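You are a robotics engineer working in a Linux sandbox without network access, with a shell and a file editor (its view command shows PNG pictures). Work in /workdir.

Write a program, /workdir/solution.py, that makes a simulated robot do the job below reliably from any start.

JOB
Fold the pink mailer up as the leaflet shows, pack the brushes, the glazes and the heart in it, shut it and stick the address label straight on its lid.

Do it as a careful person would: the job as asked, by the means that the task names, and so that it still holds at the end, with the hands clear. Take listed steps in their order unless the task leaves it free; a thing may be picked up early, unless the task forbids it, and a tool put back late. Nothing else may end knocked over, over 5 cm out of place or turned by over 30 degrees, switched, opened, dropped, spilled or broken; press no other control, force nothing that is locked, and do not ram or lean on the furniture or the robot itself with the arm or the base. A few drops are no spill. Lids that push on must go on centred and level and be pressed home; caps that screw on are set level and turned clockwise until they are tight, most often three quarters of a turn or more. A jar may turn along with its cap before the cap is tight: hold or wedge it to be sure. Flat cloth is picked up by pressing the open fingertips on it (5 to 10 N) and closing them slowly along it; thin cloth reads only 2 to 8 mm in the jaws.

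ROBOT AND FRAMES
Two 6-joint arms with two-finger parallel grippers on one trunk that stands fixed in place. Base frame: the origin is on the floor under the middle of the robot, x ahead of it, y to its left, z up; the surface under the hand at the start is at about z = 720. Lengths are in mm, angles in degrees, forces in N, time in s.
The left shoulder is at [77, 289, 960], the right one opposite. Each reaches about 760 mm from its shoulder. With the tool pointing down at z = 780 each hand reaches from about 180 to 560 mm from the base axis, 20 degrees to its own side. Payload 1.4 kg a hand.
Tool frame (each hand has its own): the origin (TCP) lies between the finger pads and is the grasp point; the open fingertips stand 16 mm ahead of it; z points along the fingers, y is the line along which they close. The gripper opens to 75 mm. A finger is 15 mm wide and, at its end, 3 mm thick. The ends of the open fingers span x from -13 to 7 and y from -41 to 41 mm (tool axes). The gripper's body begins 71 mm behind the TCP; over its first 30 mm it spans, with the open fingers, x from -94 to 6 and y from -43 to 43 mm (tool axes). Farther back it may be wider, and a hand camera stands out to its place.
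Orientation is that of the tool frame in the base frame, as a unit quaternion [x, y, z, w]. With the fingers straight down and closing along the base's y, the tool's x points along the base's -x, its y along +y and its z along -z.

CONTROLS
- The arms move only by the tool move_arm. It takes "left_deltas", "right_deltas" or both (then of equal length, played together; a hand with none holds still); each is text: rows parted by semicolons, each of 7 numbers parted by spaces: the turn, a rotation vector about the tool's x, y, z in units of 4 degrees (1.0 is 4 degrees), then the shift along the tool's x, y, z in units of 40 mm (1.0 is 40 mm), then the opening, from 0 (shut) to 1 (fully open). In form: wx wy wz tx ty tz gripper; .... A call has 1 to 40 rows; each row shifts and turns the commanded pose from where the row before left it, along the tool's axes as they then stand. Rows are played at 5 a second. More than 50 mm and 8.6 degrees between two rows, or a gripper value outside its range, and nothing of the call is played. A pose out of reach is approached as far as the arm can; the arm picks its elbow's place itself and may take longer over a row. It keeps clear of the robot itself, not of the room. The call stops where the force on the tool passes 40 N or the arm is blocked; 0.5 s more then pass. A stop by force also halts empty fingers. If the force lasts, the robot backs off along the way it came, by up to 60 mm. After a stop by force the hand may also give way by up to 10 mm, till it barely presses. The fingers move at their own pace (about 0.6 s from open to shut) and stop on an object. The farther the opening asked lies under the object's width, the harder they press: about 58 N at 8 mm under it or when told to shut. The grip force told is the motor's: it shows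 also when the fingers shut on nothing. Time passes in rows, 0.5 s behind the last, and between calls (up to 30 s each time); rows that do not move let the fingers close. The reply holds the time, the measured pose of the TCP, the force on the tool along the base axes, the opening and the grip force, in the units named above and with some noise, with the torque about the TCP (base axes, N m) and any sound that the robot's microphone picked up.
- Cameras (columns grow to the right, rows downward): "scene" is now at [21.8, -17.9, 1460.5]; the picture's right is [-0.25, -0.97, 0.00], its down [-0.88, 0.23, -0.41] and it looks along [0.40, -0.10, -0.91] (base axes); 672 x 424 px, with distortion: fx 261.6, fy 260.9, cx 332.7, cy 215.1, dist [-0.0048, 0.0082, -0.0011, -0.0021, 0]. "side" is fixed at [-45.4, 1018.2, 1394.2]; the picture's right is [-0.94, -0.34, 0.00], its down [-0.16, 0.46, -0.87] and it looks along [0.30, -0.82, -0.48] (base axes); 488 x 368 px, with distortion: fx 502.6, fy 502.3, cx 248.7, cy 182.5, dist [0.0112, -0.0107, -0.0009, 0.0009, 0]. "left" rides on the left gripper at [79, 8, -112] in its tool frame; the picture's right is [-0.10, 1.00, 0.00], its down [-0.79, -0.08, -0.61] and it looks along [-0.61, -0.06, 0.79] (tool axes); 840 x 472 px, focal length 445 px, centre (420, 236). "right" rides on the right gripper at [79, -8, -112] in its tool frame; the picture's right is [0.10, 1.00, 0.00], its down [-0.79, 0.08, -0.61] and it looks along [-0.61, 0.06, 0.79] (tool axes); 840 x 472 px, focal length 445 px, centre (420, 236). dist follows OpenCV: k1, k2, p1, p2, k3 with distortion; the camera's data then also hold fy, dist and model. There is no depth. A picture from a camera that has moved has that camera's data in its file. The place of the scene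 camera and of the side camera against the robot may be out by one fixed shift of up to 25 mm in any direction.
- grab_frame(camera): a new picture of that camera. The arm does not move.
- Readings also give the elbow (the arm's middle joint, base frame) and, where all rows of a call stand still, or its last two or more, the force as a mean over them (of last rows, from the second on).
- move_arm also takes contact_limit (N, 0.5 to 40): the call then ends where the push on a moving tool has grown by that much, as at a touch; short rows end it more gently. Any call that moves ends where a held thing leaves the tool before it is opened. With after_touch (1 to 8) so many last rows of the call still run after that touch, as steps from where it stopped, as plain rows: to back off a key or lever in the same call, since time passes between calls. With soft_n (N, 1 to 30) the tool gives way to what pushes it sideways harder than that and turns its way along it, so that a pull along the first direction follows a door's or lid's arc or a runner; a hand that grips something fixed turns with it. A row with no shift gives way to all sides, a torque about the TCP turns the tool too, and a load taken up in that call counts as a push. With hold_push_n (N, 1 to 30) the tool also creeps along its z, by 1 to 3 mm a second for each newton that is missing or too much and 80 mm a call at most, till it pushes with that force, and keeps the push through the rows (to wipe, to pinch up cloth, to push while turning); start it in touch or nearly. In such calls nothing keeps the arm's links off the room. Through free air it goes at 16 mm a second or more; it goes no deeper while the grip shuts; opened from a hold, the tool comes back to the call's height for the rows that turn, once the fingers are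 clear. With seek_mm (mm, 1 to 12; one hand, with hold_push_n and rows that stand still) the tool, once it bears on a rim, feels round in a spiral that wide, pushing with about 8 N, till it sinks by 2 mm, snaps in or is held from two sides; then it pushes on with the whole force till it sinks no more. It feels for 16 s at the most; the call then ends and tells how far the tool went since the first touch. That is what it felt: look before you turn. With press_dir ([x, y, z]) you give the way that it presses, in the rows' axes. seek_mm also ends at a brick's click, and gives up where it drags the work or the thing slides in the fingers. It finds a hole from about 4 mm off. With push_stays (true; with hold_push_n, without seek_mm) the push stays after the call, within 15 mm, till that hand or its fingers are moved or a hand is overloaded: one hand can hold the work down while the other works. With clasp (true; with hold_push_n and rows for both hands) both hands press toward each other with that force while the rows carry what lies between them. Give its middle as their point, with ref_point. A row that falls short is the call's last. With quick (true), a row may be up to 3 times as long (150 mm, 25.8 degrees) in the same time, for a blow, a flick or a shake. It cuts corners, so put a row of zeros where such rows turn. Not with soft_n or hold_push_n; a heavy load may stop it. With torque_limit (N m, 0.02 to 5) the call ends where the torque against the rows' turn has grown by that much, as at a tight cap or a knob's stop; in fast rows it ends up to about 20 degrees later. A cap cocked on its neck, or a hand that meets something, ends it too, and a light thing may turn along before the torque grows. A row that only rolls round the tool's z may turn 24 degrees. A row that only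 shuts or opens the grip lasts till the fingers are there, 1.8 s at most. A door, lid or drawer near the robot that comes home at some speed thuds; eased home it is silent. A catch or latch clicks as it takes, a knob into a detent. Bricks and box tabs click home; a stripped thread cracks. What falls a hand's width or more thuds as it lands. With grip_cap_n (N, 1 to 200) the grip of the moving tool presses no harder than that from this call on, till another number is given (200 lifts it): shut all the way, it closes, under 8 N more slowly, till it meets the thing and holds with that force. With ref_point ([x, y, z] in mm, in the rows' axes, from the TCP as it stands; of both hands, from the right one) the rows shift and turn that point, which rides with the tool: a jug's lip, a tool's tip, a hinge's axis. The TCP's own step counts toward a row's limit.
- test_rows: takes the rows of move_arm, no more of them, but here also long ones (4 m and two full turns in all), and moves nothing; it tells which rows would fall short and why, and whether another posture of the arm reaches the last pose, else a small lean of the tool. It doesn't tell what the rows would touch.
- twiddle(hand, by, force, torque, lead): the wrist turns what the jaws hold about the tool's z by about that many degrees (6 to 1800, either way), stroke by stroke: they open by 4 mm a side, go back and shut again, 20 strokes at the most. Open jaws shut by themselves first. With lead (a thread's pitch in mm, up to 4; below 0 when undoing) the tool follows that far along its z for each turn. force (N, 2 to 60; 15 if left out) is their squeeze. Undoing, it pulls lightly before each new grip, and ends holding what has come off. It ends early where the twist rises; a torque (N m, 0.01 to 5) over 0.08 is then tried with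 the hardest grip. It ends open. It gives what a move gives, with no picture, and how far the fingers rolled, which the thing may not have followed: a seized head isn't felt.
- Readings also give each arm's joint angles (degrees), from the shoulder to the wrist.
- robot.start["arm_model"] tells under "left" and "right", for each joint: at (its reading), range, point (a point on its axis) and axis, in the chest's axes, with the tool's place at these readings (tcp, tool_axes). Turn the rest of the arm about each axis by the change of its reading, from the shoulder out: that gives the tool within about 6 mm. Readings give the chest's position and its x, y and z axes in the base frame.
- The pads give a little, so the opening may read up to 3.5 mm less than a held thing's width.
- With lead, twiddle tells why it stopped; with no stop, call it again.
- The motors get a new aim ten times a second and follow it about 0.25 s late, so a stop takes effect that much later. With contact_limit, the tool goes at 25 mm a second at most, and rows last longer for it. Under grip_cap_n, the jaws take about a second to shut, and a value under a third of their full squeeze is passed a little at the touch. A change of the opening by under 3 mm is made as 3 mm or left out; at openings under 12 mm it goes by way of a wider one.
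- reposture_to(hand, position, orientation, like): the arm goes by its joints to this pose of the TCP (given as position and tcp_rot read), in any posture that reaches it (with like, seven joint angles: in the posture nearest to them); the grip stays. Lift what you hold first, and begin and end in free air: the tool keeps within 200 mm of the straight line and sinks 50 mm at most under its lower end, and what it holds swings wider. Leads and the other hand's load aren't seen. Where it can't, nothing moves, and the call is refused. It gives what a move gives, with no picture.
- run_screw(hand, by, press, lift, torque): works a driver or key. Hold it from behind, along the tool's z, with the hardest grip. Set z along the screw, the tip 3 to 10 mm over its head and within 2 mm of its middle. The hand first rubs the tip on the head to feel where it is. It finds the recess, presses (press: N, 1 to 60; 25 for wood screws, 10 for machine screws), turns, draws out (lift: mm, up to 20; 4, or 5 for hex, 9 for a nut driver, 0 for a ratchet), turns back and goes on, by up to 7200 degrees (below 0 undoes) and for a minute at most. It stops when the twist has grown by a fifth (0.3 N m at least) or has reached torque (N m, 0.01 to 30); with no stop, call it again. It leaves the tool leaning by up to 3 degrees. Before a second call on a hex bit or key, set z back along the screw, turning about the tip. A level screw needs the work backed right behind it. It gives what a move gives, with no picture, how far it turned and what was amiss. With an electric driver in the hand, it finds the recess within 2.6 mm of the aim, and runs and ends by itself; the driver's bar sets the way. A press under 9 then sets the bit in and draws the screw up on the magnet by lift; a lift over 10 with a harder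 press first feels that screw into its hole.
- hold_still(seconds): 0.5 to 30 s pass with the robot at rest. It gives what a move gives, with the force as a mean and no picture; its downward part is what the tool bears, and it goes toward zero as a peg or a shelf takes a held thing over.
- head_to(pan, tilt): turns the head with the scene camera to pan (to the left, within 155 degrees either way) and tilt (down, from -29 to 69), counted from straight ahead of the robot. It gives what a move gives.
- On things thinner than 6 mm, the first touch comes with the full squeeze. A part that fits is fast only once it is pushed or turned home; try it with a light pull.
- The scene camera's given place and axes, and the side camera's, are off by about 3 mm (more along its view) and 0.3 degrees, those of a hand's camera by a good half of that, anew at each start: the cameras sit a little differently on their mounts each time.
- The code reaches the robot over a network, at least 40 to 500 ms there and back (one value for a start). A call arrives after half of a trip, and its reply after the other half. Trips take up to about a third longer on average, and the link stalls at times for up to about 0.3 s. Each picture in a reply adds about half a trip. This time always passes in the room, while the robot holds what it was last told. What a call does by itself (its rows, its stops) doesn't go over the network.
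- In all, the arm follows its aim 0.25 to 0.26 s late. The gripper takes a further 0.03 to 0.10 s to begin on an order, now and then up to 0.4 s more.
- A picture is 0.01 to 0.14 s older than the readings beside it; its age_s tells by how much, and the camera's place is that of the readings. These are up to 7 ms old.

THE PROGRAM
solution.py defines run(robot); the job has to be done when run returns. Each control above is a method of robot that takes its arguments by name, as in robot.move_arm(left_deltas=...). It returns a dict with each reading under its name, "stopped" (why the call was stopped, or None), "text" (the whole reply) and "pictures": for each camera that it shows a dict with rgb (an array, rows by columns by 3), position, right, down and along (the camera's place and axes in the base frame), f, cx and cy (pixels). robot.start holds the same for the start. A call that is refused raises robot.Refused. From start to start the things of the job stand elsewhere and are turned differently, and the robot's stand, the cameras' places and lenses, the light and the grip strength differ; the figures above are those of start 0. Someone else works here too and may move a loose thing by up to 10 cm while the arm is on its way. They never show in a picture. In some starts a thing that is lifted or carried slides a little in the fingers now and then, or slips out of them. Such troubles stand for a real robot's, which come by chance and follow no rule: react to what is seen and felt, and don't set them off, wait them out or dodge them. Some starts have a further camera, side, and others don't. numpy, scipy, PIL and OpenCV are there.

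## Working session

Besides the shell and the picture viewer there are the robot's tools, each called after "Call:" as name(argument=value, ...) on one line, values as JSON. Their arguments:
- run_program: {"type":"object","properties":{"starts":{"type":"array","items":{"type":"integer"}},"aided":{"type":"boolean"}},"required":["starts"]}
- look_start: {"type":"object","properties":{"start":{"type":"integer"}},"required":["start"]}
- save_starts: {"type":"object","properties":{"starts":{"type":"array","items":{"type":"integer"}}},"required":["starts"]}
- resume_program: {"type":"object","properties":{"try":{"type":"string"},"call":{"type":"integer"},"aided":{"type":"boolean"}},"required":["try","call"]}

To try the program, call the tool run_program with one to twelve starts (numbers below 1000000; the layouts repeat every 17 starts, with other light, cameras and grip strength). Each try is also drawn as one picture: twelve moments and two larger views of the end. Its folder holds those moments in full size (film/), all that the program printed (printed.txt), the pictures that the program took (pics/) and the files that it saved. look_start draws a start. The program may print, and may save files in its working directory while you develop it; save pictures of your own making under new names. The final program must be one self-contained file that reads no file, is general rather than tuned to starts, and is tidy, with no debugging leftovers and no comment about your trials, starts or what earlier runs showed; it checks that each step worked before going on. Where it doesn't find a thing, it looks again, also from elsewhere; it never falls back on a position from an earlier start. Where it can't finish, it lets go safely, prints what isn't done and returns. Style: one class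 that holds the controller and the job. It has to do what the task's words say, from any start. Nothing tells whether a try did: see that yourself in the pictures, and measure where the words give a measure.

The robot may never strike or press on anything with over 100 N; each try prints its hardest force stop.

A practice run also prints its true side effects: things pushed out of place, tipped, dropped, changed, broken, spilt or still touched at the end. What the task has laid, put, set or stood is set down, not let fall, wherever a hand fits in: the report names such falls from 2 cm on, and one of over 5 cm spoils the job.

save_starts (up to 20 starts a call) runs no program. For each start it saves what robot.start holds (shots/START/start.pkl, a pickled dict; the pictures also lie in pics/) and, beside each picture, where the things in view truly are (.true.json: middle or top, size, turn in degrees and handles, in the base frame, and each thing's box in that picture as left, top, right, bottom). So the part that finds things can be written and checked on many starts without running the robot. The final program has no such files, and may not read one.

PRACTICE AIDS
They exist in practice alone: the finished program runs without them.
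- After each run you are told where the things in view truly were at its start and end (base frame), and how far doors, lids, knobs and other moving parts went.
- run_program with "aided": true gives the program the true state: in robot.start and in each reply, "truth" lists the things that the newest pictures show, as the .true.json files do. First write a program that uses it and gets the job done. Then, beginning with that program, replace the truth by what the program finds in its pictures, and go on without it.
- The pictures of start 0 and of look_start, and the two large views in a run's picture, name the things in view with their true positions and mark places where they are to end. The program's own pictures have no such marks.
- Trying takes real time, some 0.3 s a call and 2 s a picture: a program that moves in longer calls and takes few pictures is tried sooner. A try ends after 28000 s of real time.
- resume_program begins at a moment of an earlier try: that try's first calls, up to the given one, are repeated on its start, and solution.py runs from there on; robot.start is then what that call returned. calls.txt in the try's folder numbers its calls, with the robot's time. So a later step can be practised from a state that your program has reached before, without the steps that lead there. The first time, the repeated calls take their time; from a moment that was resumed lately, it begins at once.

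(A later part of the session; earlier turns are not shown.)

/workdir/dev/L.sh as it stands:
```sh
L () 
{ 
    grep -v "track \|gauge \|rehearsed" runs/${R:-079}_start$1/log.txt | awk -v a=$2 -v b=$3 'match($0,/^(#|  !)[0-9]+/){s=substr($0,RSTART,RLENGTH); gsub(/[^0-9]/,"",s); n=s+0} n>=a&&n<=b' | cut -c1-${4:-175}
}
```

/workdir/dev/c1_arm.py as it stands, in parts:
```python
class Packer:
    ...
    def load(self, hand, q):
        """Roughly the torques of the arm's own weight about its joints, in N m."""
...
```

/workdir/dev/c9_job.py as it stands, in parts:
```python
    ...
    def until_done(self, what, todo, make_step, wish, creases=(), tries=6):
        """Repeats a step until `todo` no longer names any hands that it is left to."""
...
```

View /tmp/m.png

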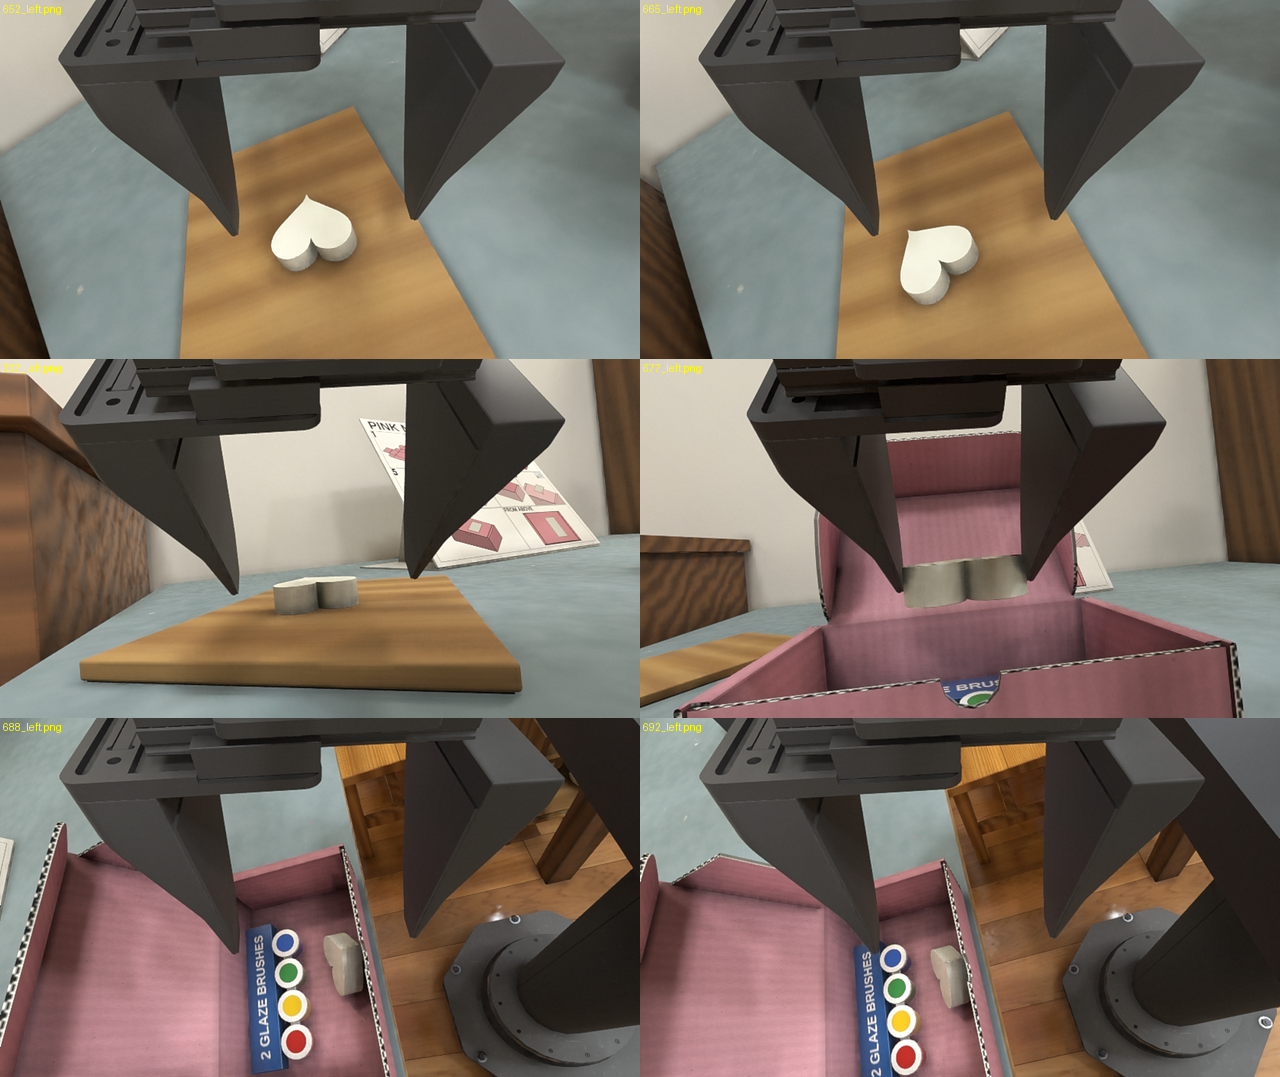

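```bash
cd /workdir; sed -n '1,/def route(/p' dev/c4_plan.py; sed -n '/def free_ways(/,$p' dev/c4_plan.py
```

```text
    # ------------------------------------------------------------ planning

    def balls(self, hand, q, opening):
        """Centres and radii of balls that cover a hand and its forearm, and their z in the tool's frame."""
        T, p, axes = self.chain(hand, q)
        shape = np.vstack([hand_shape(opening), self.arms[hand].cargo])
        centres = shape[:, :3] @ np.swapaxes(T[..., :3, :3], -1, -2) + T[..., None, :3, 3]
        motor = p[..., 4, :] - 40 * SIDE[hand] * axes[..., 4, :]
        arm = [p[..., 4, :], motor, *np.linspace(p[..., 3, :], p[..., 2, :], 6)]
        return (np.concatenate([centres, np.stack(arm, -2)], -2), np.r_[shape[:, 3], 36, 34, 42, 38, 38, 40, 44, 50],
                np.r_[shape[:, 2], np.full(len(arm), -200)])

    def true_joints(self, hand, T):
        """The joint angles that an arm without errors would need for true poses, and the margin left."""
        errors = self.x[ERRORS[hand]]
        base, more = self.flaws(hand, errors, np.array([0, -5, -1, -0.5, 0, 0]))
        q, margin = self.solve(hand, inverse(base) @ T)
        limits = self.arms[hand].limits + more[:, None]
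        return q, np.minimum(margin + 3, np.minimum(q - limits[:, 0], limits[:, 1] - q).min(-1))

    def occupied(self, hand, poses, opening):
        """Balls (x, y, z, radius) that cover a hand at true poses."""
        centres, radii, _ = self.balls(hand, self.true_joints(hand, np.array(poses))[0], opening)
        centres = apply(self.flaws(hand, self.x[ERRORS[hand]], np.zeros(6))[0], centres)
        return np.concatenate([np.c_[c, radii] for c in centres])

    def clearance(self, hand, q, opening, folds=None, touch=False, ignore=(), avoid=None, force=0):
        """How freely a hand stands at these joint angles: 0 is in touch, 1 and more is ample room.

        With `touch` the fingertips may touch the mailer ('card') or the table too ('all').
        `avoid` holds the balls of the other arm. To press down with a `force`, the arm needs room to be commanded further.
        """
        centres, radii, z = self.balls(hand, q, opening)
        centres = apply(self.flaws(hand, self.x[ERRORS[hand]], np.zeros(6))[0], centres)
        wanted = np.clip(2 + 0.11 * (TIP - z), 2 if touch else 5, 14)
        gap = centres[..., 2] - TABLE
        box = (folds or {}).get('box', self.box())
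        for name, T in panel_poses({**self.angles(), **(folds or {})}).items():
            if name not in ignore:
                HULLS[name].T = box @ T
                gap = np.minimum(gap, distance(HULLS[name], centres))
        if touch:
            gap[..., z > 5] = 99 if touch == 'all' else centres[..., z > 5, 2] - TABLE
        gap = np.minimum(gap, distance(PLATE, centres) - np.where((z < -40) & (z > -120), 15, 6))
        for name, solid in self.things.items():
            if name not in ignore and distance(solid, centres[:, 0]).min() < 550 - 250 * (name in GOODS):
                gap = np.minimum(gap, distance(solid, centres))
        if avoid is None:
            other = OTHER[hand]
            avoid = self.occupied(other, [self.arms[other].goal], self.arms[other].grip * 75)
        near = np.flatnonzero(((avoid[:, :3] + avoid[:, 3:] + 95 > centres.min((0, 1)))
                               & (avoid[:, :3] - avoid[:, 3:] - 95 < centres.max((0, 1)))).all(1))
        for part in np.array_split(near, 1 + len(near) // 100) if len(near) else ():
            gaps = cdist(centres.reshape(-1, 3), avoid[part, :3]) - avoid[part, 3]
            gap = np.minimum(gap, gaps.min(1).reshape(gap.shape) - self.apart)
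        room = ((gap - radii) / wanted).min(-1)
        if force:
            q = q - self.flaws(hand, self.x[ERRORS[hand]], np.zeros(6))[1] + self.strain(hand, q, (0, 0, -force))
            margin = np.minimum(q - self.arms[hand].limits[:, 0], self.arms[hand].limits[:, 1] - q).min(-1)
            gap = (distance(PLATE, self.balls(hand, q, opening)[0]) - radii).min(-1) - 5
            spare = np.minimum(margin, gap) / 8
            room = np.minimum(room, np.maximum(spare, 0.4 + 0.03 * spare))
        return room

    def choose(self, hand, plan, ranges, stages, merit=None, avoid=None, jumps=None):
        """The values for which a plan's poses are in reach and have the most room.

        `plan` turns values into one pose for each stage. A range is (lowest, preferred, highest).
        A stage holds the arguments of `clearance`. `merit` rates values on the same scale as room.
        """
        low, liked, high = np.array(ranges, float).T
        span = np.maximum(high - low, 1e-6)
        values = low + span * self.random.random((100 * len(low), len(low)))
        values[0] = liked
        kept = []
        for spread in np.geomspace(0.2, 0.015, 2 * len(low)):
            q, margin = self.true_joints(hand, np.array([plan(*v) for v in values]))
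            jump = np.abs(np.diff(q, axis=1))[:, jumps or slice(None)].max((1, 2), initial=0)
            room = np.minimum(margin.min(1) / 8, (100 - jump) / 8)
            if merit:
                room = np.minimum(room, [merit(*v) for v in values])
            worth = np.argsort(-room)[:150]
            room[np.setdiff1d(np.arange(len(room)), worth)] = -99
            for k, stage in enumerate(stages):
                room[worth] = np.minimum(room[worth], self.clearance(hand, q[worth, k], avoid=avoid, **stage))
            score = np.minimum(room, 1 + 0.03 * np.minimum(room, 3)) - 0.8 * (((values - liked) / span) ** 2).sum(1)
            kept = sorted(kept + list(zip(score, room, values.tolist())), reverse=True)[:5]
            values = np.array([v for _, _, v in kept]).repeat(12, 0)
            values = np.clip(values + spread * span * self.random.normal(size=values.shape), low, high)
        self.chosen(hand, plan, stages, avoid, *kept[0][1:])
        if kept[0][1] < self.least:
            raise Failed(f'there is no room for the {hand} hand')
        self.room = min(self.room, kept[0][1])
        return kept[0][2]

    def route(self, hand, T, opening):
    def free_ways(self, hands, wish):
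        """Ways along which the mailer can be slid, each with a hand; the most promising ones come first."""
        liked, scales, spots = WISHES[wish]
        here, poses = self.x[BOX].copy(), panel_poses(self.angles())
        rim = np.concatenate([apply(poses[name], RIMS[name][0][::3]) for name in PANELS])
        solids = [solid for name, solid in self.things.items() if name != 'label']

        def gap(place):
            T = self.box(place)
            return min(apply(T, [(-98, -59, 0), (98, -59, 0)])[:, 0].min() - self.edge + 8,
                       *[distance(solid, apply(T, rim)).min() for solid in solids])

        found = []
        for place in self.random.uniform((320, -260, -140), (500, 120, -45), (5000, 3)):
            for hand in hands:
                best = liked if hand == 'left' else (*liked[:2], -180 - liked[2])
                cost = (((place - best) / scales) ** 2).sum() + (((place - here) / (300, 300, 90)) ** 2).sum()
                points = apply(self.box(place), [(SIDE[hand] * X, Y, 70) for X, Y, _, _ in spots])
                short = np.maximum([spot[2] for spot in spots] - points[:, 0], 0)
                shoulders = [self.arms[hand if spot[0] > 0 else OTHER[hand]].base for spot in spots]
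                far = np.linalg.norm((points - shoulders)[:, :2], axis=1) - [spot[3] for spot in spots]
                tight = 70 - np.min([distance(solid, points) for solid in solids], 0)
                cost += (short ** 2 + np.maximum(far, 0) ** 2 + np.maximum(tight, 0) ** 2).sum() / 15 ** 2
                if wish == 'front':
                    cost += max(self.edge + 12 - apply(self.box(place), [SIDE[hand] * 55, -130, 0])[0], 0) ** 2 / 9
                found.append((cost, hand, place))
        given, narrowest = [], min(gap(here) - 1, 4)
        for _, hand, place in sorted(found, key=lambda entry: entry[0]):
            spacing = np.array([22, 40, 8]) * (1 + len(given) / 20)
            if all(hand != h or np.abs((place - p) / spacing).max() > 1 for h, p in given) and gap(place) > 9:
                for detour in (0, 40, 80):
                    way = np.linspace(here, place, 4) - np.outer((0, 1, 1, 0), (detour, 0, 0))
                    if all(gap(passed) > narrowest for passed in (*way[1:3], *(way[1:] + way[:-1]) / 2)):
                        given.append((hand, place))
                        yield hand, way
                        break

    def perform(self, make_step, hands, wish, enough=0.65):
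        """Does a step with one of these hands, after sliding the mailer to a better place if it is cramped."""
        here, best = self.x[BOX].copy(), SimpleNamespace(room=0.1, step=None)
        elsewhere = self.free_ways(hands, wish) if self.handles() else ()
        for k, (hand, way) in enumerate(chain([(hand, [here]) for hand in hands], islice(elsewhere, 26))):
            step, least = make_step(hand), best.room + 0.1 * (best.step is not None)
            room, drag = self.rehearse(step, way[-1], least), None
            if room > 0 and len(way) > 1:
                drag = next((d for d in (self.drag(way, *handle) for handle in self.handles())
                             if self.rehearse(d, here, 0.4) > 0), None)
            self.note('rehearsed', wish, hand, way[-1], '%.2f' % room, drag is not None)
            if room > 0 and (drag or len(way) == 1):
                best = SimpleNamespace(room=room, step=step, hand=hand, place=way[-1], drag=drag)
            if best.room >= enough - 0.04 * max(k - 4, 0):
                break
        if best.step is None:
            raise Failed('there is no place on the table that leaves room for the hands')
        if best.drag:
            self.planned = self.box()
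            next(best.drag, None)
            if np.abs((self.x[BOX] - best.place) / (12, 12, 5)).max() > 1:
                raise Failed('the mailer did not follow')
        self.planned = self.box(best.place)
        next(best.step, None)
        self.apart = APART

    def shifted(self, path):
        """Planned poses, carried over to where the mailer is now."""
        return [self.box() @ inverse(self.planned) @ T for T in path]

    def approach(self, hand, path, opening):
        """Goes to the first pose of a planned path, and corrects the path by what the hand's camera sees there."""
        self.go(hand, self.shifted(path)[0], opening)
        self.loosen(1, 0.4)
        shift = slice(ERRORS[hand].start + 6, ERRORS[hand].start + 8)
        self.P[shift, shift] += 0.5 * np.eye(2)
        if not self.track(self.shot(hand)):
            raise Failed('the mailer is not where it was')
        return self.shifted(path)
```

```bash
cd /workdir; cat >> dev/L.sh <<'F'
S(){ L $1 $2 $3 400 | grep -v "searched\|rethought\|MARK\|STEP" | sed -E 's/F8[0-9] B.*rw[0-9]+//; s/until_done.*perform:[0-9]+//' | cut -c1-${4:-170}; }
F
. dev/L.sh; grep -n "ERR\|seek scene" runs/079_start51/log.txt | head -12 | cut -c1-100;  grep -n "MARK\|TROUBLE" runs/079_start51/log.txt | cut -c1-130; grep -n "least" dev/c1_arm.py dev/c4_plan.py | cut -c1-160
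```

```text
24:  seek scene brushes 0.93 [ 2.9  3.2 -6. ]
25:  seek scene heart 0.96 [  7.5  14.3 -10. ]
28:ERR brushes [ 2.4 -1.   0.  -0.9]
29:ERR glazes [0.2 0.  0.  0.1]
30:ERR heart [ 1.6 -1.6  0.  -0.9]
31:ERR board [0.2 0.  0.  1.1]
32:ERR label [-1.9  1.5 -1.   1.1]
367:  seek scene brushes 0.87 [-51.1  63.3 -19.5]
396:  seek scene glazes 0.79 [-63.7  37.  -19.5]
426:  seek scene heart 0.95 [-70.9  12.4 -21. ]
27:MARK cal call 27 time 68 cpu 7
80:MARK bending_the_back_ear_by_80_degrees call 105 time 252 cpu 23
108:MARK bending_the_front_by_38_degrees call 166 time 391 cpu 30
118:MARK bending_the_front_by_66_degrees call 182 time 519 cpu 33
153:MARK bending_the_front_ear_by_80_degrees call 243 time 704 cpu 47
172:MARK bending_the_inner_by_9_degrees call 279 time 790 cpu 49
182:MARK wall2 call 294 time 824 cpu 53
234:MARK wall1 call 367 time 962 cpu 67
276:MARK wall0 call 426 time 1089 cpu 84
277:MARK tray call 426 time 1089 cpu 84
299:  TROUBLE bending the wing by 80 degrees the mailer is not where it was until_done:2361 perform:1284 drag:1696 approach:1302
346:MARK bending_the_wing_by_80_degrees call 528 time 1337 cpu 109
362:MARK bending_the_flap_by_68_degrees call 556 time 1392 cpu 113
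369:  TROUBLE packing the brushes the brushes had moved until_done:2361 perform:1288 pack:2149 pick:2091
391:MARK packing_the_brushes call 602 time 1480 cpu 129
398:  TROUBLE packing the glazes the glazes had moved until_done:2361 perform:1288 pack:2149 pick:2091
421:MARK packing_the_glazes call 649 time 1571 cpu 144
428:  TROUBLE packing the heart the heart had moved until_done:2361 perform:1288 pack:2149 pick:2091
442:MARK packing_the_heart call 682 time 1636 cpu 152
443:MARK bending_the_wing_by_80_degrees call 683 time 1643 cpu 152
444:MARK bending_the_flap_by_68_degrees call 683 time 1643 cpu 152
472:MARK bending_the_lid_by_80_degrees call 735 time 1730 cpu 158
490:MARK laying_the_label call 776 time 1815 cpu 167
497:MARK pressing_the_label_on call 801 time 1865 cpu 170
dev/c1_arm.py:21:        self.room, self.least = 9.0, 0.1    # the least room in the plans made so far, and the least that will do
dev/c4_plan.py:92:        if kept[0][1] < self.least:
dev/c4_plan.py:253:    def rehearse(self, step, place, least):
dev/c4_plan.py:254:        """Plans a step as if the mailer stood at a place. Returns the room in it, or -9 if that is under `least`."""
dev/c4_plan.py:256:        motion, self.x[BOX], self.room, self.least = self.box(place) @ inverse(self.box()), place, 9.0, least
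dev/c4_plan.py:268:            self.x[BOX], self.least = here, 0.1
dev/c4_plan.py:314:            step, least = make_step(hand), best.room + 0.1 * (best.step is not None)
dev/c4_plan.py:315:            room, drag = self.rehearse(step, way[-1], least), None
```

```bash
cd /workdir; . dev/L.sh; S 51 424 482 | tail -32; sed -n 1,23p runs/079_start51/log.txt | cut -c1-150; sed -n '/def route(/,/def go(/p' dev/c4_plan.py
```

```text
#426 t1089 watched | box[401, -165, 721] y-88 t0 F89 B88 lfe89 lbe89 rfe89 rbe89 lo89 lt87 li91 ro89 rt90 ri88 | off [13.   0.1  0.1] lt+4 
  realign left [-1.5  4.   8.1]
#432 t1107 holds r miss[ 5.8 -7.9 -2.9] F[ 1 -3 22] o31 | B89
#434 t1110 wing 0 l miss[  0.6  -5.6 -11.1] F[ 0 -4  0] o20 | 
#435 t1112 wing 10 l miss[ -1.4  -0.6 -13. ] F[ 0  5 -2] o30 | B91 lw11
#436 t1113 wing 35 l miss[ -4.4   2.9 -13.8] F[ 0  6 -1] o44 | lw33
#437 t1114 wing 60 l miss[ -0.5  -3.  -11.6] F[-2  1  0] o54 | lw60
#438 t1116 wing 90 l miss[ 0.9 -5.7 -8.6] F[-2 -1  1] o52 | lw86
#439 t1117 wing 112 l miss[ 1.6 -7.  -8.8] F[-3 -3  1] o42 | B90 lw109
#440 t1118 wing 132 l miss[-0.9 -5.6 -8. ] F[-3 -1  0] o30 | lw128
#442 t1120 wing 155 l miss[ 0.6 -3.1 -6.3] F[-1 -1  0] o17 | ri89 lw153
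#443 t1129 held l miss[ 0.6 -2.8 -6.2] F[-2 -1 -1] o17 | 
  realign left [  1.9  -6.9 -13.4]
#453 t1148 watched | box[401, -165, 721] y-88 t0 F89 B90 lfe89 lbe89 rfe89 rbe89 lo89 lt87 li92 ro89 rt90 ri89 lw89 | off [12.7 -0.3 -0.7] lt+5 
  TROUBLE bending the wing by 80 degrees the mailer is not where it was  drag:1696 approach:1302
#461 t1176 watched | box[401, -165, 721] y-88 t0 F89 B90 lfe89 lbe89 rfe89 rbe89 lo89 lt87 li92 ro89 rt90 ri89 lw89 | off [13.4 -0.2 -0.6] lt+5 
#467 t1197 pinched l miss[1.5 0.6 3.5] F[-2 -1  1] o2 | box[401, -165, 723] y-88 t1
#472 t1204 dragged l miss[4.  1.6 5. ] F[ 3 -1  8] o2 | box[397, -40, 724] y-88 t1
  realign left [-15.2  -5.9 -13.6]
#477 t1214 watched | box[395, -38, 721] y-88 t0 F89 B90 lfe89 lbe89 rfe89 rbe89 lo89 lt87 li92 ro89 rt90 ri89 lw89 | off [12.8 -1.4 -0.3] lt+5 
  searched 0.7887799739837646 [ 285. -110. -117.]
  track scene 286 1.00 moved [-3.4  5.  -1.4]
#4 t4 watched | box[275, -116, 721] y-119 t0 | off [ 6.6 11.   0.6]  
  track left 212 0.89 moved [ 9.6 -7.7 -0.1]
  track left 185 0.98 moved [ 1.3 -1.1 -0.1]
  track left 178 1.00 moved [-0.7 -1.8  0.1]
  track left 182 0.92 moved [-0.2 -0.6  0. ]
  track right 185 1.00 moved [-2. -0. -0.]
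  track right 189 0.95 moved [-0.4 -0.  -0. ]
  !18 ["right hand out of reach, approached as far as the arm can: row 14 (row 14: the arm would meet the robot's body; short by 3.0 mm and 5.0 degree
   q [-30.3, 13.2, 0.0, 90.4, 82.3, 89.1, -37.5] [31.9, -20.5, 0.0, 142.0, 42.3, 89.9, 14.1] 75.0 75.0
  !19 ["right hand out of reach, approached as far as the arm can: row 1 (row 1: the arm would meet the robot's body; short by 4.0 mm and 5.0 degrees)
   q [-30.3, 13.2, 0.0, 90.4, 82.3, 89.1, -37.5] [31.8, -20.5, 0.0, 142.0, 42.3, 89.9, 14.1] 75.0 75.0
  !20 ["right hand out of reach, approached as far as the arm can: row 1 (row 1: the arm would meet the robot's body; short by 3.0 mm and 5.0 degrees)
   q [-30.4, 13.2, 0.0, 90.4, 82.3, 89.1, -37.5] [31.8, -20.5, 0.0, 142.1, 42.3, 89.8, 14.1] 75.0 75.0
  track scene 293 1.00 moved [ 0.3 -0.1 -0. ]
#22 t56 watched | box[275, -116, 721] y-119 t0 | off [14.5 -0.4  0.4]  
  track right 137 1.00 moved [ 1.2  0.8 -0. ]
  track scene 294 0.99 moved [ 0.  -0.2  0. ]
#27 t68 watched | box[275, -116, 721] y-119 t0 | off [15.7  0.2  0.4]  
  found leaflet 0.89 [642.6 -62.1 720. ]
  found feeder 0.91 [ 366.7 -486.7  795. ]
  found glazes 0.79 [359.2 246.7 748. ]
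    def route(self, hand, T, opening):
        """Joint angles along a clear way to a pose. Where it begins or ends close to something, it soon gains room."""
        arm = self.arms[hand]

        def steps(poses):
            qs, margins = self.true_joints(hand, np.array(poses))
            way = [qs[:1]]
            for a, b in zip(qs, qs[1:]):
                way.append(np.linspace(a, b, 2 + int(np.abs((b - a) * [1, 1, 1, 0.6, 0.5, 0.3]).max() / 1.5))[1:])
            return np.concatenate(way), margins[1:-1].min(initial=99)

        def room(qs):
            rooms, early = self.clearance(hand, qs, opening), min(len(qs) - 1, 6)
            rooms[:early] = np.minimum(rooms[:early], self.clearance(hand, qs[:early], arm.grip * 75))
            return rooms

        def routes():
            yield []
            for lift in (40, 90, 160):
                up = pose([0, 0, lift])
                yield from ([up @ T], [up @ arm.goal], [up @ arm.goal, up @ T])
            back = pose([0, 0, -50])
            for via in ([], [self.rest_pose(hand)]):
                yield from (via + [T @ back], [arm.goal @ back] + via, [arm.goal @ back] + via + [T @ back])
            for _ in range(120):
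                a, b = (nudge(np.r_[self.random.normal(0, 45, 3), self.random.normal(0, 8, 3)]) for _ in 'ab')
                up = pose([0, 0, self.random.uniform(0, 120)])
                yield [up @ arm.goal @ a, up @ T @ b]

        first, last = room(self.true_joints(hand, np.array([arm.goal, T]))[0]) - 0.1
        best = (-99, -99, None)
        for via in routes():
            qs, margin = steps([arm.goal, *via, T])
            if margin > 4:
                rooms, gain = room(qs), 0.07 * np.arange(len(qs))
                wanted = np.minimum(np.minimum(first + gain, last + gain[::-1]), 0.9)
                best = max(best, ((rooms - wanted).min(), rooms.min(), qs), key=lambda found: found[0])
                if best[0] >= 0:
                    break
        if best[1] < min(0.1, first, last):
            raise Failed(f'there is no clear way for the {hand} hand')
        return best[2]

    def go(self, hand, T, opening=None):
```

View /workdir/runs/079_start51/film.png

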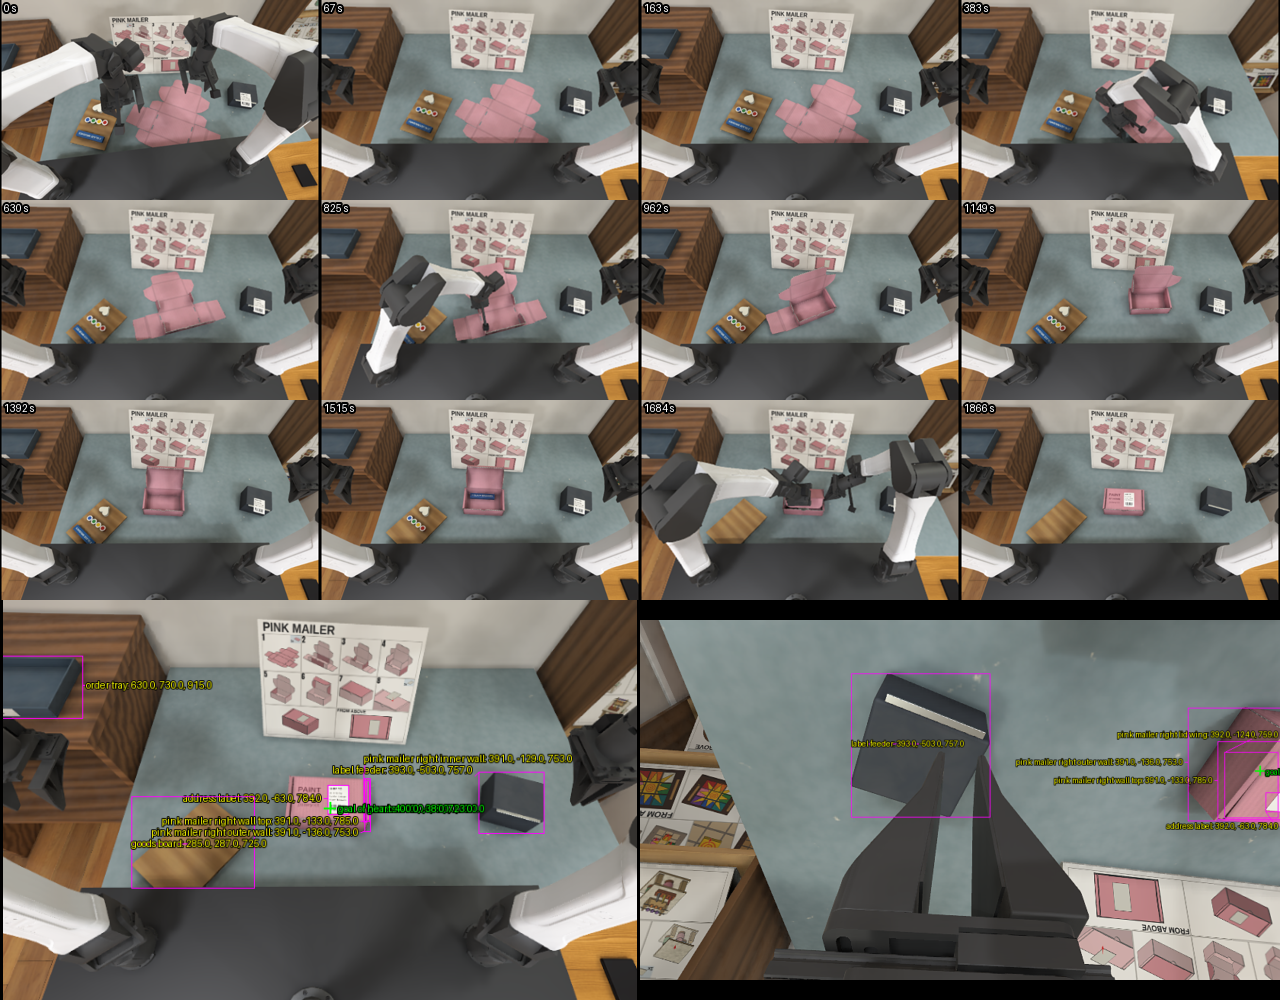

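```bash
cd /workdir; grep -n "rehearsed\|dragged\|watched" runs/079_start51/log.txt | awk -F: '$1<150' | cut -c1-150 | tail -32; python3 - <<'F'
import pickle
d=pickle.load(open('runs/079_start51/data.pkl','rb'))
print(type(d), len(d), (d[0].keys() if isinstance(d,list) else d.keys()))
F
```

```text
3:#4 t4 watched | box[275, -116, 721] y-119 t0 | off [ 6.6 11.   0.6]  
17:#22 t56 watched | box[275, -116, 721] y-119 t0 | off [14.5 -0.4  0.4]  
20:#27 t68 watched | box[275, -116, 721] y-119 t0 | off [15.7  0.2  0.4]  
34:  rehearsed back ear left [ 290.7 -115.8 -118.6] 1.04 False
55:#66 t162 watched | box[273, -117, 722] y-119 t0 lbe99 | off [12.2 -0.6  0.1]  
57:  rehearsed back ear right [ 285.2 -117.6 -118.9] 0.73 False
78:#105 t252 watched | box[275, -113, 721] y-119 t0 lbe99 rbe99 | off [14.1 -1.9  0.4]  
81:  rehearsed front left [ 289.1 -114.9 -118.6] 0.39 False
82:  rehearsed front right [ 289.1 -114.9 -118.6] -9.00 False
83:  rehearsed front right [ 356.9  -76.7 -136.8] 2.04 True
86:#116 t274 dragged r miss[ 0.3 -1.5 -0.8] F[ 1 -1  0] o2 | box[343, -76, 721] y-137 t0
88:#120 t280 watched | box[343, -76, 722] y-137 t0 lbe99 rbe96 | off [14.4 -0.9  0. ]  
106:#166 t391 watched | box[348, -79, 722] y-137 t0 F45 lbe99 rbe96 | off [13.6 -0.1  0.3]  
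109:  rehearsed overfold left [ 361.6  -79.1 -136.7] -9.00 False
110:  rehearsed overfold right [ 361.6  -79.1 -136.7] 1.55 False
116:#182 t519 watched | box[350, -79, 722] y-137 t0 F79 lbe99 rbe96 | off [13.  -0.1  0.4] F-4 
119:  rehearsed front ear left [ 363.   -79.1 -136.6] 1.14 False
131:#205 t595 watched | box[350, -78, 722] y-137 t0 F83 lfe94 lbe99 rbe96 | off [13.6 -0.9  0.5] F-8 
133:  rehearsed front ear right [ 363.6  -78.9 -136.5] -9.00 False
134:  rehearsed front ear right [ 328.3 -118.6  -74.7] 2.68 True
137:#216 t622 dragged r miss[-0.5 -0.3  0.1] F[ 1 -1 -1] o2 | box[315, -117, 722] y-75 t0 F82
139:#220 t630 watched | box[315, -117, 721] y-75 t0 F82 lfe94 lbe99 rbe98 | off [12.4 -1.5 -0.1] F-8 
<class 'list'> 97 dict_keys(['tag', 'cam', 'png', 'x', 'P', 'truth', 'q', 'o', 'places'])
```

```bash
cd /workdir; . dev/L.sh; grep -n "MARK\|TROUBLE" runs/079_start55/log.txt | sed -E 's/until_done.*perform:[0-9]+//' | cut -c1-150; S 55 520 700 | tail -42 | cut -c1-150
```

```text
20:MARK cal call 24 time 68 cpu 6
73:MARK bending_the_back_ear_by_80_degrees call 101 time 252 cpu 23
103:MARK bending_the_front_by_38_degrees call 161 time 392 cpu 29
113:MARK bending_the_front_by_66_degrees call 177 time 520 cpu 32
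148:MARK bending_the_front_ear_by_80_degrees call 238 time 708 cpu 46
166:  TROUBLE bending the inner by 9 degrees an arm was stopped: stopped in row 4 (left hand): the arm was blocked (hand on something outside); the co
173:MARK bending_the_inner_by_9_degrees call 277 time 794 cpu 49
183:MARK wall2 call 292 time 829 cpu 53
190:  TROUBLE walls the left arm cannot reach [465.  91. 826.] roll:1807 raise_back:1725 unpinch:1642 move:930 play:919
199:MARK wall2 call 310 time 872 cpu 62
253:MARK wall1 call 377 time 999 cpu 70
300:MARK wall0 call 445 time 1141 cpu 92
301:MARK tray call 445 time 1141 cpu 92
334:MARK bending_the_wing_by_80_degrees call 494 time 1267 cpu 102
350:MARK bending_the_flap_by_68_degrees call 522 time 1322 cpu 105
354:  TROUBLE packing the brushes the fingers missed the brushes  pack:2149 pick:2102
376:MARK packing_the_brushes call 572 time 1420 cpu 115
381:  TROUBLE packing the glazes the mailer is not where it was  pack:2150 approach:1302
392:  TROUBLE packing the glazes the glazes had moved  pack:2149 pick:2091
410:MARK packing_the_glazes call 626 time 1539 cpu 134
412:  TROUBLE packing the heart there is no room for the left hand fetch:2131 pick:2086 fetch_plan:2080 carry_plan:2052 choose:1049
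#522 t1322 watched | box[426, 6, 721] y-95 t0  | off [-6.8  3.7  0.8]  
  seek left brushes 0.91 [-4.1  4.3  0. ]
#530 t1342 gripped l miss[ -1.5 -13.3   7.9] F[ 1 -2 14] o17 | 
  TROUBLE packing the brushes the fingers missed the brushes  pack:2149 pick:2102
#536 t1352 watched | box[426, 6, 721] y-95 t0  | off [-5.8  3.9  0.7] rfe-4 
  seek left brushes 0.84 [-21.7  23.5   0.5]
  seek left brushes 0.89 [ 0.7 -0.3 -1. ]
#546 t1372 gripped l miss[-1.   3.   1.1] F[0 1 0] o28 | 
#550 t1385 carried l miss[-1.5 -3.3  0.9] F[0 0 1] o27 | box[427, 4, 721] y-95 t0
#555 t1392 set l miss[-1.7 -1.4  1.4] F[-1 -1  4] o27 | 
  seek left brushes 0.90 [0.9 4.7 0.5]
#560 t1399 packed | box[427, 4, 721] y-95 t0  | off [-7.2  3.3 -0.2] rfe-4 rt+4 bru [-5.9  9.5 11. ] y-180 t0
#568 t1411 nudged l miss[1.  0.5 0.8] F[-2 -3  1] o31 | box[436, 2, 724] y-94 t2
  seek left brushes 0.88 [-3.9 -0.6  1. ]
#572 t1420 packed | box[436, 2, 721] y-94 t0  | off [-9.9  4.6 -1.2] rfe-4 rt+4 bru [-5.6 36.7 11. ] y-180 t0
  seek left glazes 0.76 [-5.3  5.7  0. ]
#578 t1437 gripped l miss[ 1.  -1.  -1.9] F[ 1 -1  1] o26 | 
  TROUBLE packing the glazes the mailer is not where it was  pack:2150 approach:1302
#588 t1460 watched | box[438, 1, 721] y-95 t0  | off [-7.5  3.5  0.6] rfe-4 rt+4 bru [-4.7 42.7 11. ] y-180 t0; gla [-3.4 -7.3 12. ] y-180 t0
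  seek left glazes 0.18 [  9.3 -20.   -9. ]
#592 t1472 watched | box[438, 1, 721] y-95 t0  | off [-7.2  3.4  0.6] rfe-4 rt+4 bru [-4.7 42.7 11. ] y-180 t0; gla [-3.4 -7.3 12. ] y-180 t0
  seek scene glazes 0.29 [  9.  -89.1 -10.5]
  seek left glazes 0.36 [-65.7 -24.8 -10. ]
  seek left glazes 0.87 [ 170.2 -426.6  171. ]
  TROUBLE packing the glazes the glazes had moved  pack:2149 pick:2091
#602 t1503 watched | box[438, 1, 721] y-95 t0  | off [-7.   3.4  0.7] rfe-5 rt+4 bru [-4.7 42.7 11. ] y-180 t0; gla [-3.4 -7.3 12. ] y-180 t0
#610 t1518 nudged l miss[ 1.3  0.2 -0.4] F[-1  0  1] o0 | box[443, -1, 723] y-93 t2
  seek left glazes 0.55 [ -5.4 -29.9  -3.5]
#614 t1523 packed | box[443, 0, 721] y-93 t0  | off [-9.1  3.6 -0.4] rfe-5 rt+4 bru [-3.2 42.9 11. ] y-180 t0; gla [-1.7 12.9 12. ] y177 t0
#622 t1534 nudged l miss[2.2 0.3 2.1] F[1 0 0] o0 | 
  seek left glazes 0.51 [ 2.5 -1.5  0.5]
#626 t1539 packed | box[443, 0, 721] y-93 t0  | off [-10.9   4.2  -0.4] rfe-5 rt+5 bru [-3.3 43.9 11. ] y-180 t0; gla [-1.9 16.9 12. ] y-180 t0
  TROUBLE packing the heart there is no room for the left hand fetch:2131 pick:2086 fetch_plan:2080 carry_plan:2052 choose:1049
```

View /workdir/runs/079_start55/film.png

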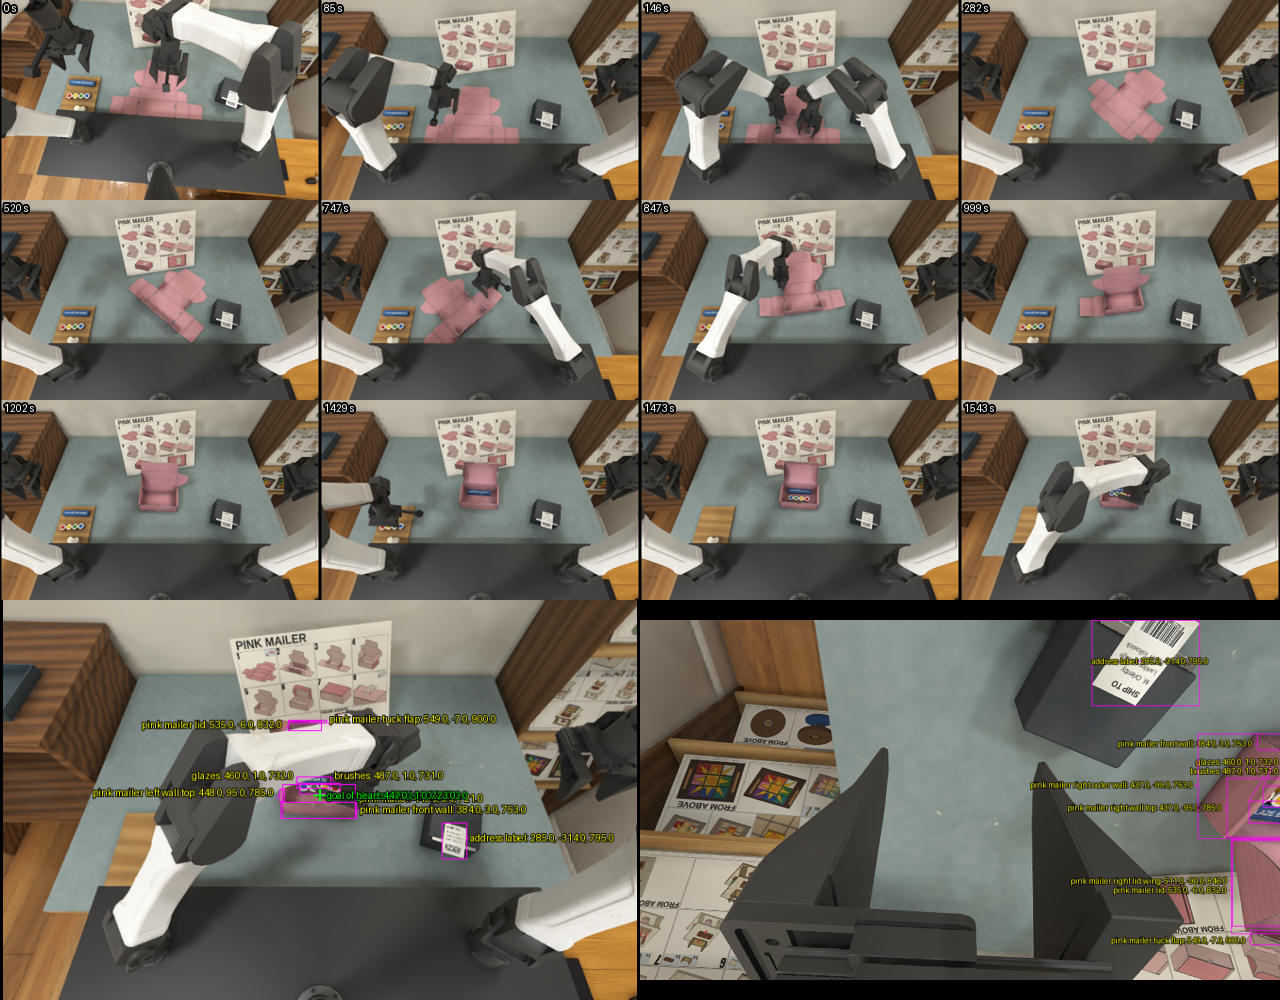

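```bash
cd /workdir; cat dev/harness.py | cut -c1-220; cat dev/fake.py | cut -c1-200 | head -70; cat dev/mk.sh
```

```text
import pickle, os, glob, json, time as _time, traceback
np.set_printoptions(precision=1, suppress=True, linewidth=220)
SHORT = {'front wall': 'F', 'back wall': 'B', 'lid': 'L', 'tuck flap': 'T', 'left front ear': 'lfe', 'left back ear': 'lbe', 'right front ear': 'rfe', 'right back ear': 'rbe',
         'left outer wall': 'lo', 'left wall top': 'lt', 'left inner wall': 'li', 'right outer wall': 'ro', 'right wall top': 'rt', 'right inner wall': 'ri', 'left lid wing': 'lw', 'right lid wing': 'rw'}
LONG = {'F': 'front', 'B': 'back', 'L': 'lid', 'T': 'flap', 'lfe': 'left front ear', 'lbe': 'left back ear', 'rfe': 'right front ear', 'rbe': 'right back ear', 'lo': 'left outer', 'lt': 'left top', 'li': 'left inner',
        'ro': 'right outer', 'rt': 'right top', 'ri': 'right inner', 'lw': 'left wing', 'rw': 'right wing'}
LOGFILE, MOST = [None], [7]
def log(*a):
    if LOGFILE[0] is None: LOGFILE[0] = open('log.txt', 'w')
    print(*a, file=LOGFILE[0], flush=True)
class Counter:
    def __init__(s, robot, n=0): s.r, s.n, s.start, s.Refused, s.truth, s.pics = robot, n, robot.start, robot.Refused, {}, 0
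    def __getattr__(s, k):
        def f(**kw):
            r = getattr(s.r, k)(**kw); s.n += 1
            if r.get('truth'):
                new = {t['name']: t for t in r['truth']}
                for wall in ('front', 'back'):
                    for side in ('left', 'right'):
                        e, m = new.get('pink mailer %s %s ear' % (side, wall)), new.get('pink mailer', s.truth.get('pink mailer'))
                        if e and m and 'pink mailer %s wall' % wall not in new:
                            a = np.array(e['axis']) * (1 if (side == 'left') == (wall == 'back') else -1); y = rz(m['yaw'])[:, 1] * (1 if wall == 'back' else -1)
                            new['pink mailer %s wall' % wall] = dict(now=np.degrees(np.arctan2(a[2], a @ y)))
                s.truth.update(new)
            if k != 'grab_frame' and k != 'test_rows':
                ex = [l for l in r['text'].split('\n') if l and not l.startswith(('left_', 'right_', 'chest', 'head', 'time', 'left joints', 'right joints'))]
                ex = [l[:200] for l in ex if not l.startswith('stops so far')]
                if ex: log('  !%d' % s.n, ex)
                if 'would meet' in r['text']: log('   q', r['left_joint angles'], r['right_joint angles'], r['left_opening'], r['right_opening'])
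            return r
        return f
class Dev(Packer):
    DATA, WHY, KEEP = [], 0, True
    def truth(self):
        T = self.robot.truth; out = []
        for k, v in SHORT.items():
            t = T.get('pink mailer ' + k)
            if t and abs(t['now']) > 1.5: out.append('%s%d' % (v, t['now']))
        m = T.get('pink mailer')
        return (('box%s y%d t%d ' % ([int(v) for v in m['centre']], m['yaw'], m['tilt'])) if m else '') + ' '.join(out)
    def belief(self):
        T = self.robot.truth; A = self.angles(); m = T.get('pink mailer')
        if not m: return 'est %s ' % self.x[:3] + ' '.join('%s%d' % (k, A[v]) for k, v in LONG.items() if abs(A[v]) > 1.5)
        off = ['%s%+d' % (v, A[LONG[v]] - T['pink mailer ' + k]['now']) for k, v in SHORT.items() if 'pink mailer ' + k in T and abs(A[LONG[v]] - T['pink mailer ' + k]['now']) > 4]
        return 'off %s ' % np.r_[self.x[:2] - m['centre'][:2], wrap(self.x[2] - m['yaw'])] + ' '.join(off)
    def say(self, tag, *hands):
        s = '#%d t%d %s ' % (self.robot.n, self.reply['time'], tag)
        for h in hands:
            a = self.arms[h]; s += '%s miss%s F%s o%.0f ' % (h[0], self.miss(h), (self.box()[:3, :3].T @ a.force).round().astype(int), a.opening)
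        t = self.truth().split(); old = getattr(self, 'told', []); self.told = t
        if not hands: log(s + '| ' + ' '.join(t), '|', self.belief(), self.goods()); return
        if t[:5] == old[:5]: t = t[5:]
        log(s + '| ' + ' '.join(w for w in t if w not in old[5:]))
    def mark(self, name):
        d = {k: v for k, v in self.__dict__.items() if k not in ('robot', 'reply')}
        pickle.dump((self.robot.n, self.reply['time'], d), open('ck_%s.pkl' % name, 'wb')); log('MARK', name, 'call', self.robot.n, 'time %d cpu %d' % (self.reply['time'], _time.process_time()))
    @classmethod
    def make(cls, robot, ck=None):
        if ck is None: return cls(Counter(robot))
        n, t, d = pickle.load(open(ck, 'rb')); j = cls.__new__(cls); j.__dict__.update(d); j.robot = Counter(robot, n); j.reply = robot.start; j.robot.truth = {'pink mailer': dict(centre=[*j.x[:2], 722], yaw=j.x[2], tilt
        j.__dict__.setdefault('clicks', 0); j.__dict__.setdefault('seated', {h for h in HANDS if j.angles()[h + ' outer'] > 80}); j.__dict__.setdefault('stowed', {}); j.__dict__.setdefault('leeway', 0.0); j.__dict__.setd
        for a in j.arms.values(): a.__dict__.setdefault('retreat', [])
        return j
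    def recover(self, *a):
        self.troubles = getattr(self, 'troubles', 0) + 1
        if self.troubles > MOST[0]: raise KeyboardInterrupt
        super().recover(*a)
    def note(self, *a): log(' ', *[np.array(v) if isinstance(v, (list, tuple)) else v for v in a])
    def tracked(self, cam, n, agree, x): log('  track', cam.name, n, '%.2f' % agree, 'moved', (x - self.x)[:3])
    def shot(self, name):
        cam = super().shot(name)
        if self.KEEP:
            Dev.DATA.append(dict(tag=self.robot.n, cam={k: v for k, v in cam.__dict__.items() if k not in ('rgb', 'light', 'pink', 'hidden', 'raw')}, png=cv2.imencode('.png', cam.raw)[1], x=self.x.copy(), P=self.P.copy()
                                 truth=dict(self.robot.truth), q={h: self.arms[h].q for h in HANDS}, o={h: self.arms[h].opening for h in HANDS}, places=dict(self.places)))
        return cam
    def chosen(self, hand, plan, stages, avoid, room, v):
        if room < max(self.least, 0.5) and self.WHY: self.why(hand, plan(*v), stages, avoid, v, room)
    def why(self, hand, poses, stages, avoid, v, room):
        q, m = self.true_joints(hand, np.array(poses)); out = []
        for k, st in enumerate(stages):
            c = self.clearance(hand, q[k:k + 1], avoid=avoid, **st)[0]; s = '%d:' % k
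            if m[k] < 6: s += ' lim%.0f %s' % (m[k], q[k].astype(int))
            if c < 0.6:
                s += ' c%.1f' % c
                for n in [*PANELS, *self.things, 'plate']:
                    if self.clearance(hand, q[k:k + 1], avoid=avoid, **{**st, 'ignore': [*st.get('ignore', ()), n]})[0] > c + 0.01: s += ' ' + n; break
                else: s += ' arm' if self.clearance(hand, q[k:k + 1], avoid=np.array([[0, 0, 9e3, 1.]]), **st)[0] > c + 0.01 else ' table?'
            if len(s) > 3: out.append(s)
        log('    why', plan_name(), hand, np.array(v), 'room %.2f' % room, '; '.join(out)[:260])
    def goods(self):
        m = self.robot.truth.get('pink mailer')
        if not m: return ''
        B = inverse(pose([*m['centre'][:2], 720], rz(m['yaw'])))
        return '; '.join('%s %s y%d t%d' % (n[:3], apply(B, t['centre']), wrap(t['yaw'] - m['yaw']), t['tilt']) for n, t in self.robot.truth.items() if n in (*GOODS, 'address label') and np.abs(apply(B, t['centre'])[:2])
    def lab(self, tag, hand):
        if not self.robot.truth: return
        self.shot(hand); t = self.robot.truth.get('address label'); T = self.tool(hand); I = inverse(T)
        log('#%d' % self.robot.n, tag, 'label', t['centre'], 'yaw', t['yaw'], 'tilt', t['tilt'], t['foot_top_z'], 'tip', apply(T, [1.5, 0, TIP]), 'o%.1f' % self.arms[hand].opening, self.goods())
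    def snap(self, *names):
        if self.KEEP: return [self.shot(n) for n in names]
    def done(self): pickle.dump(Dev.DATA, open('data.pkl', 'wb'))
def plan_name():
    return [f.name for f in traceback.extract_stack() if f.name not in ('why', 'chosen', 'choose', 'plan_name')][-1]
def where(e): return ' '.join('%s:%d' % (f.name, f.lineno) for f in traceback.extract_tb(e.__traceback__)[-5:])
def run(robot):
    j = Dev.make(robot, CK)
    try: experiment(j)
    except Failed as e:
        log('FAILED', e, where(e)); print('FAILED', e); j.snap('scene'); log(j.truth())
    except KeyboardInterrupt: print('too many troubles'); j.snap('scene')
    finally: j.done()
"""offline stand-in robot: ideal kinematics, no physics; for syntax/planner checks"""
import pickle,json,glob,sys,time,os
exec(compile(''.join(open(f).read() for f in sorted(glob.glob('/workdir/dev/c[0-9]_*.py')))+open('/workdir/dev/harness.py').read(),'/tmp/all.py','exec'))
open('/tmp/all.py','w').write(''.join(open(f).read() for f in sorted(glob.glob('/workdir/dev/c[0-9]_*.py')))+open('/workdir/dev/harness.py').read())
class Fake:
    Refused=RuntimeError
    def __init__(s,n):
        s.start=pickle.load(open(f'/workdir/shots/{n}/start.pkl','rb')); s.r=dict(s.start); s.j=Packer(s); s.rows=0; s.width={h:0 for h in HANDS}
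        s.T={h:s.j.arms[h].read for h in HANDS}; s.things={}
        for f in glob.glob(f'/workdir/shots/{n}/pics/*.true.json'):
            for t in json.load(open(f))['things']: s.things[t['name']]=t
    def move_arm(s,**k):
        n=0
        for h in HANDS:
            if h+'_deltas' in k:
                rows=k[h+'_deltas'].split(';'); n=len(rows)
                for row in rows:
                    v=np.array(row.split(),float); assert np.linalg.norm(v[:3])*4<8.6 and np.linalg.norm(v[3:6])*40<50
                    s.T[h]=s.T[h]@pose(v[3:6]*40,turn(v[:3]*4))
                q=s.j.solve(h,s.T[h])[0]
                s.r.update({h+'_joint angles':list(np.insert(q,2,0)),h+'_position':s.T[h][:3,3],h+'_tcp_rot':Rotation.from_matrix(s.T[h][:3,:3]).as_quat(),h+'_opening':max(v[6]*75,s.width[h])})
        s.r.update(stopped=None,text='',time=s.r['time']+n*0.2+0.9); return dict(s.r)
    def hold_still(s,**k): return dict(s.r)
    def head_to(s,**k): return dict(s.r)
    def grab_frame(s,**k): return {}
class Dry(Dev):
    KEEP=False
    def shot(s,n): return None
    def realign(s,h): pass
    def settle(s,*a,**k): pass
    def track(s,c,**k): return True
    def gauge(s,*a): return False
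    def misfit(s,c): return 0 if c is None else Packer.misfit(s,c)
    def heave(s,g): return True
    def overfold_front(s,h):
        g=super().overfold_front(h); next(g); yield; s.holding(h,2.5,next,g,None)
    def say(s,tag,*h):
        if tag.startswith('STEP'): log(tag,'t%d'%s.reply['time'],'cpu %d'%(time.process_time()-s.t0),s.x[:3])
    def lab(s,*a): pass
    def mark(s,n): pass
    def pry(s,g): return True
    def seat(s,h): s.clicks=2
    def miss(s,h): return np.zeros(3)
    def seek(s,cam,name,*a): s.keep(name,s.place_of(name)); return True
    def spot_label_old(s,h):
        p=s.places['label'][:3,3]; s.look(h,p,0.25*unit((p-s.arms[h].base)*[1,1,0])-[0,0,1],(130,170,260))
    def locate(s,cam,name,frame,*a): return 1.0,frame
    def holding(s,h,w,f,*a):
        s.robot.r.width[h]=w
        try: return f(*a)
        finally: s.robot.r.width[h]=0
    def pinch(s,h,n,p): return s.holding(h,2.5,super().pinch,h,n,p)
    def roll(s,h):
        g=super().roll(h); next(g); yield; s.holding(h,10,next,g,None)
    def pack(s,h,n):
        g=super().pack(h,n); next(g); yield; s.holding(h,GOODS[n].width,next,g,None)
    def survey(j):
        T=j.robot.r.things; j.play({h:[j.rest_pose(h)] for h in HANDS}); t=T['pink mailer']
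        j.x[:3]=*t['centre'][:2],t['yaw']
        if j.WORLD: j.things,j.places,j.edge=j.WORLD['things'],j.WORLD['places'],j.WORLD['edge']; j.x=j.WORLD['x']
def offline(n):
    j=Dry.make(Fake(n)); j.t0=time.process_time(); f=f'/workdir/dev/worlds/{n}.pkl'
    j.WORLD=pickle.load(open(f,'rb')) if os.path.exists(f) else None
    return j
#!/bin/bash
cd /workdir/dev; cat c[0-9]_*.py harness.py $1 > ../solution.py; python3 -m py_compile ../solution.py
```

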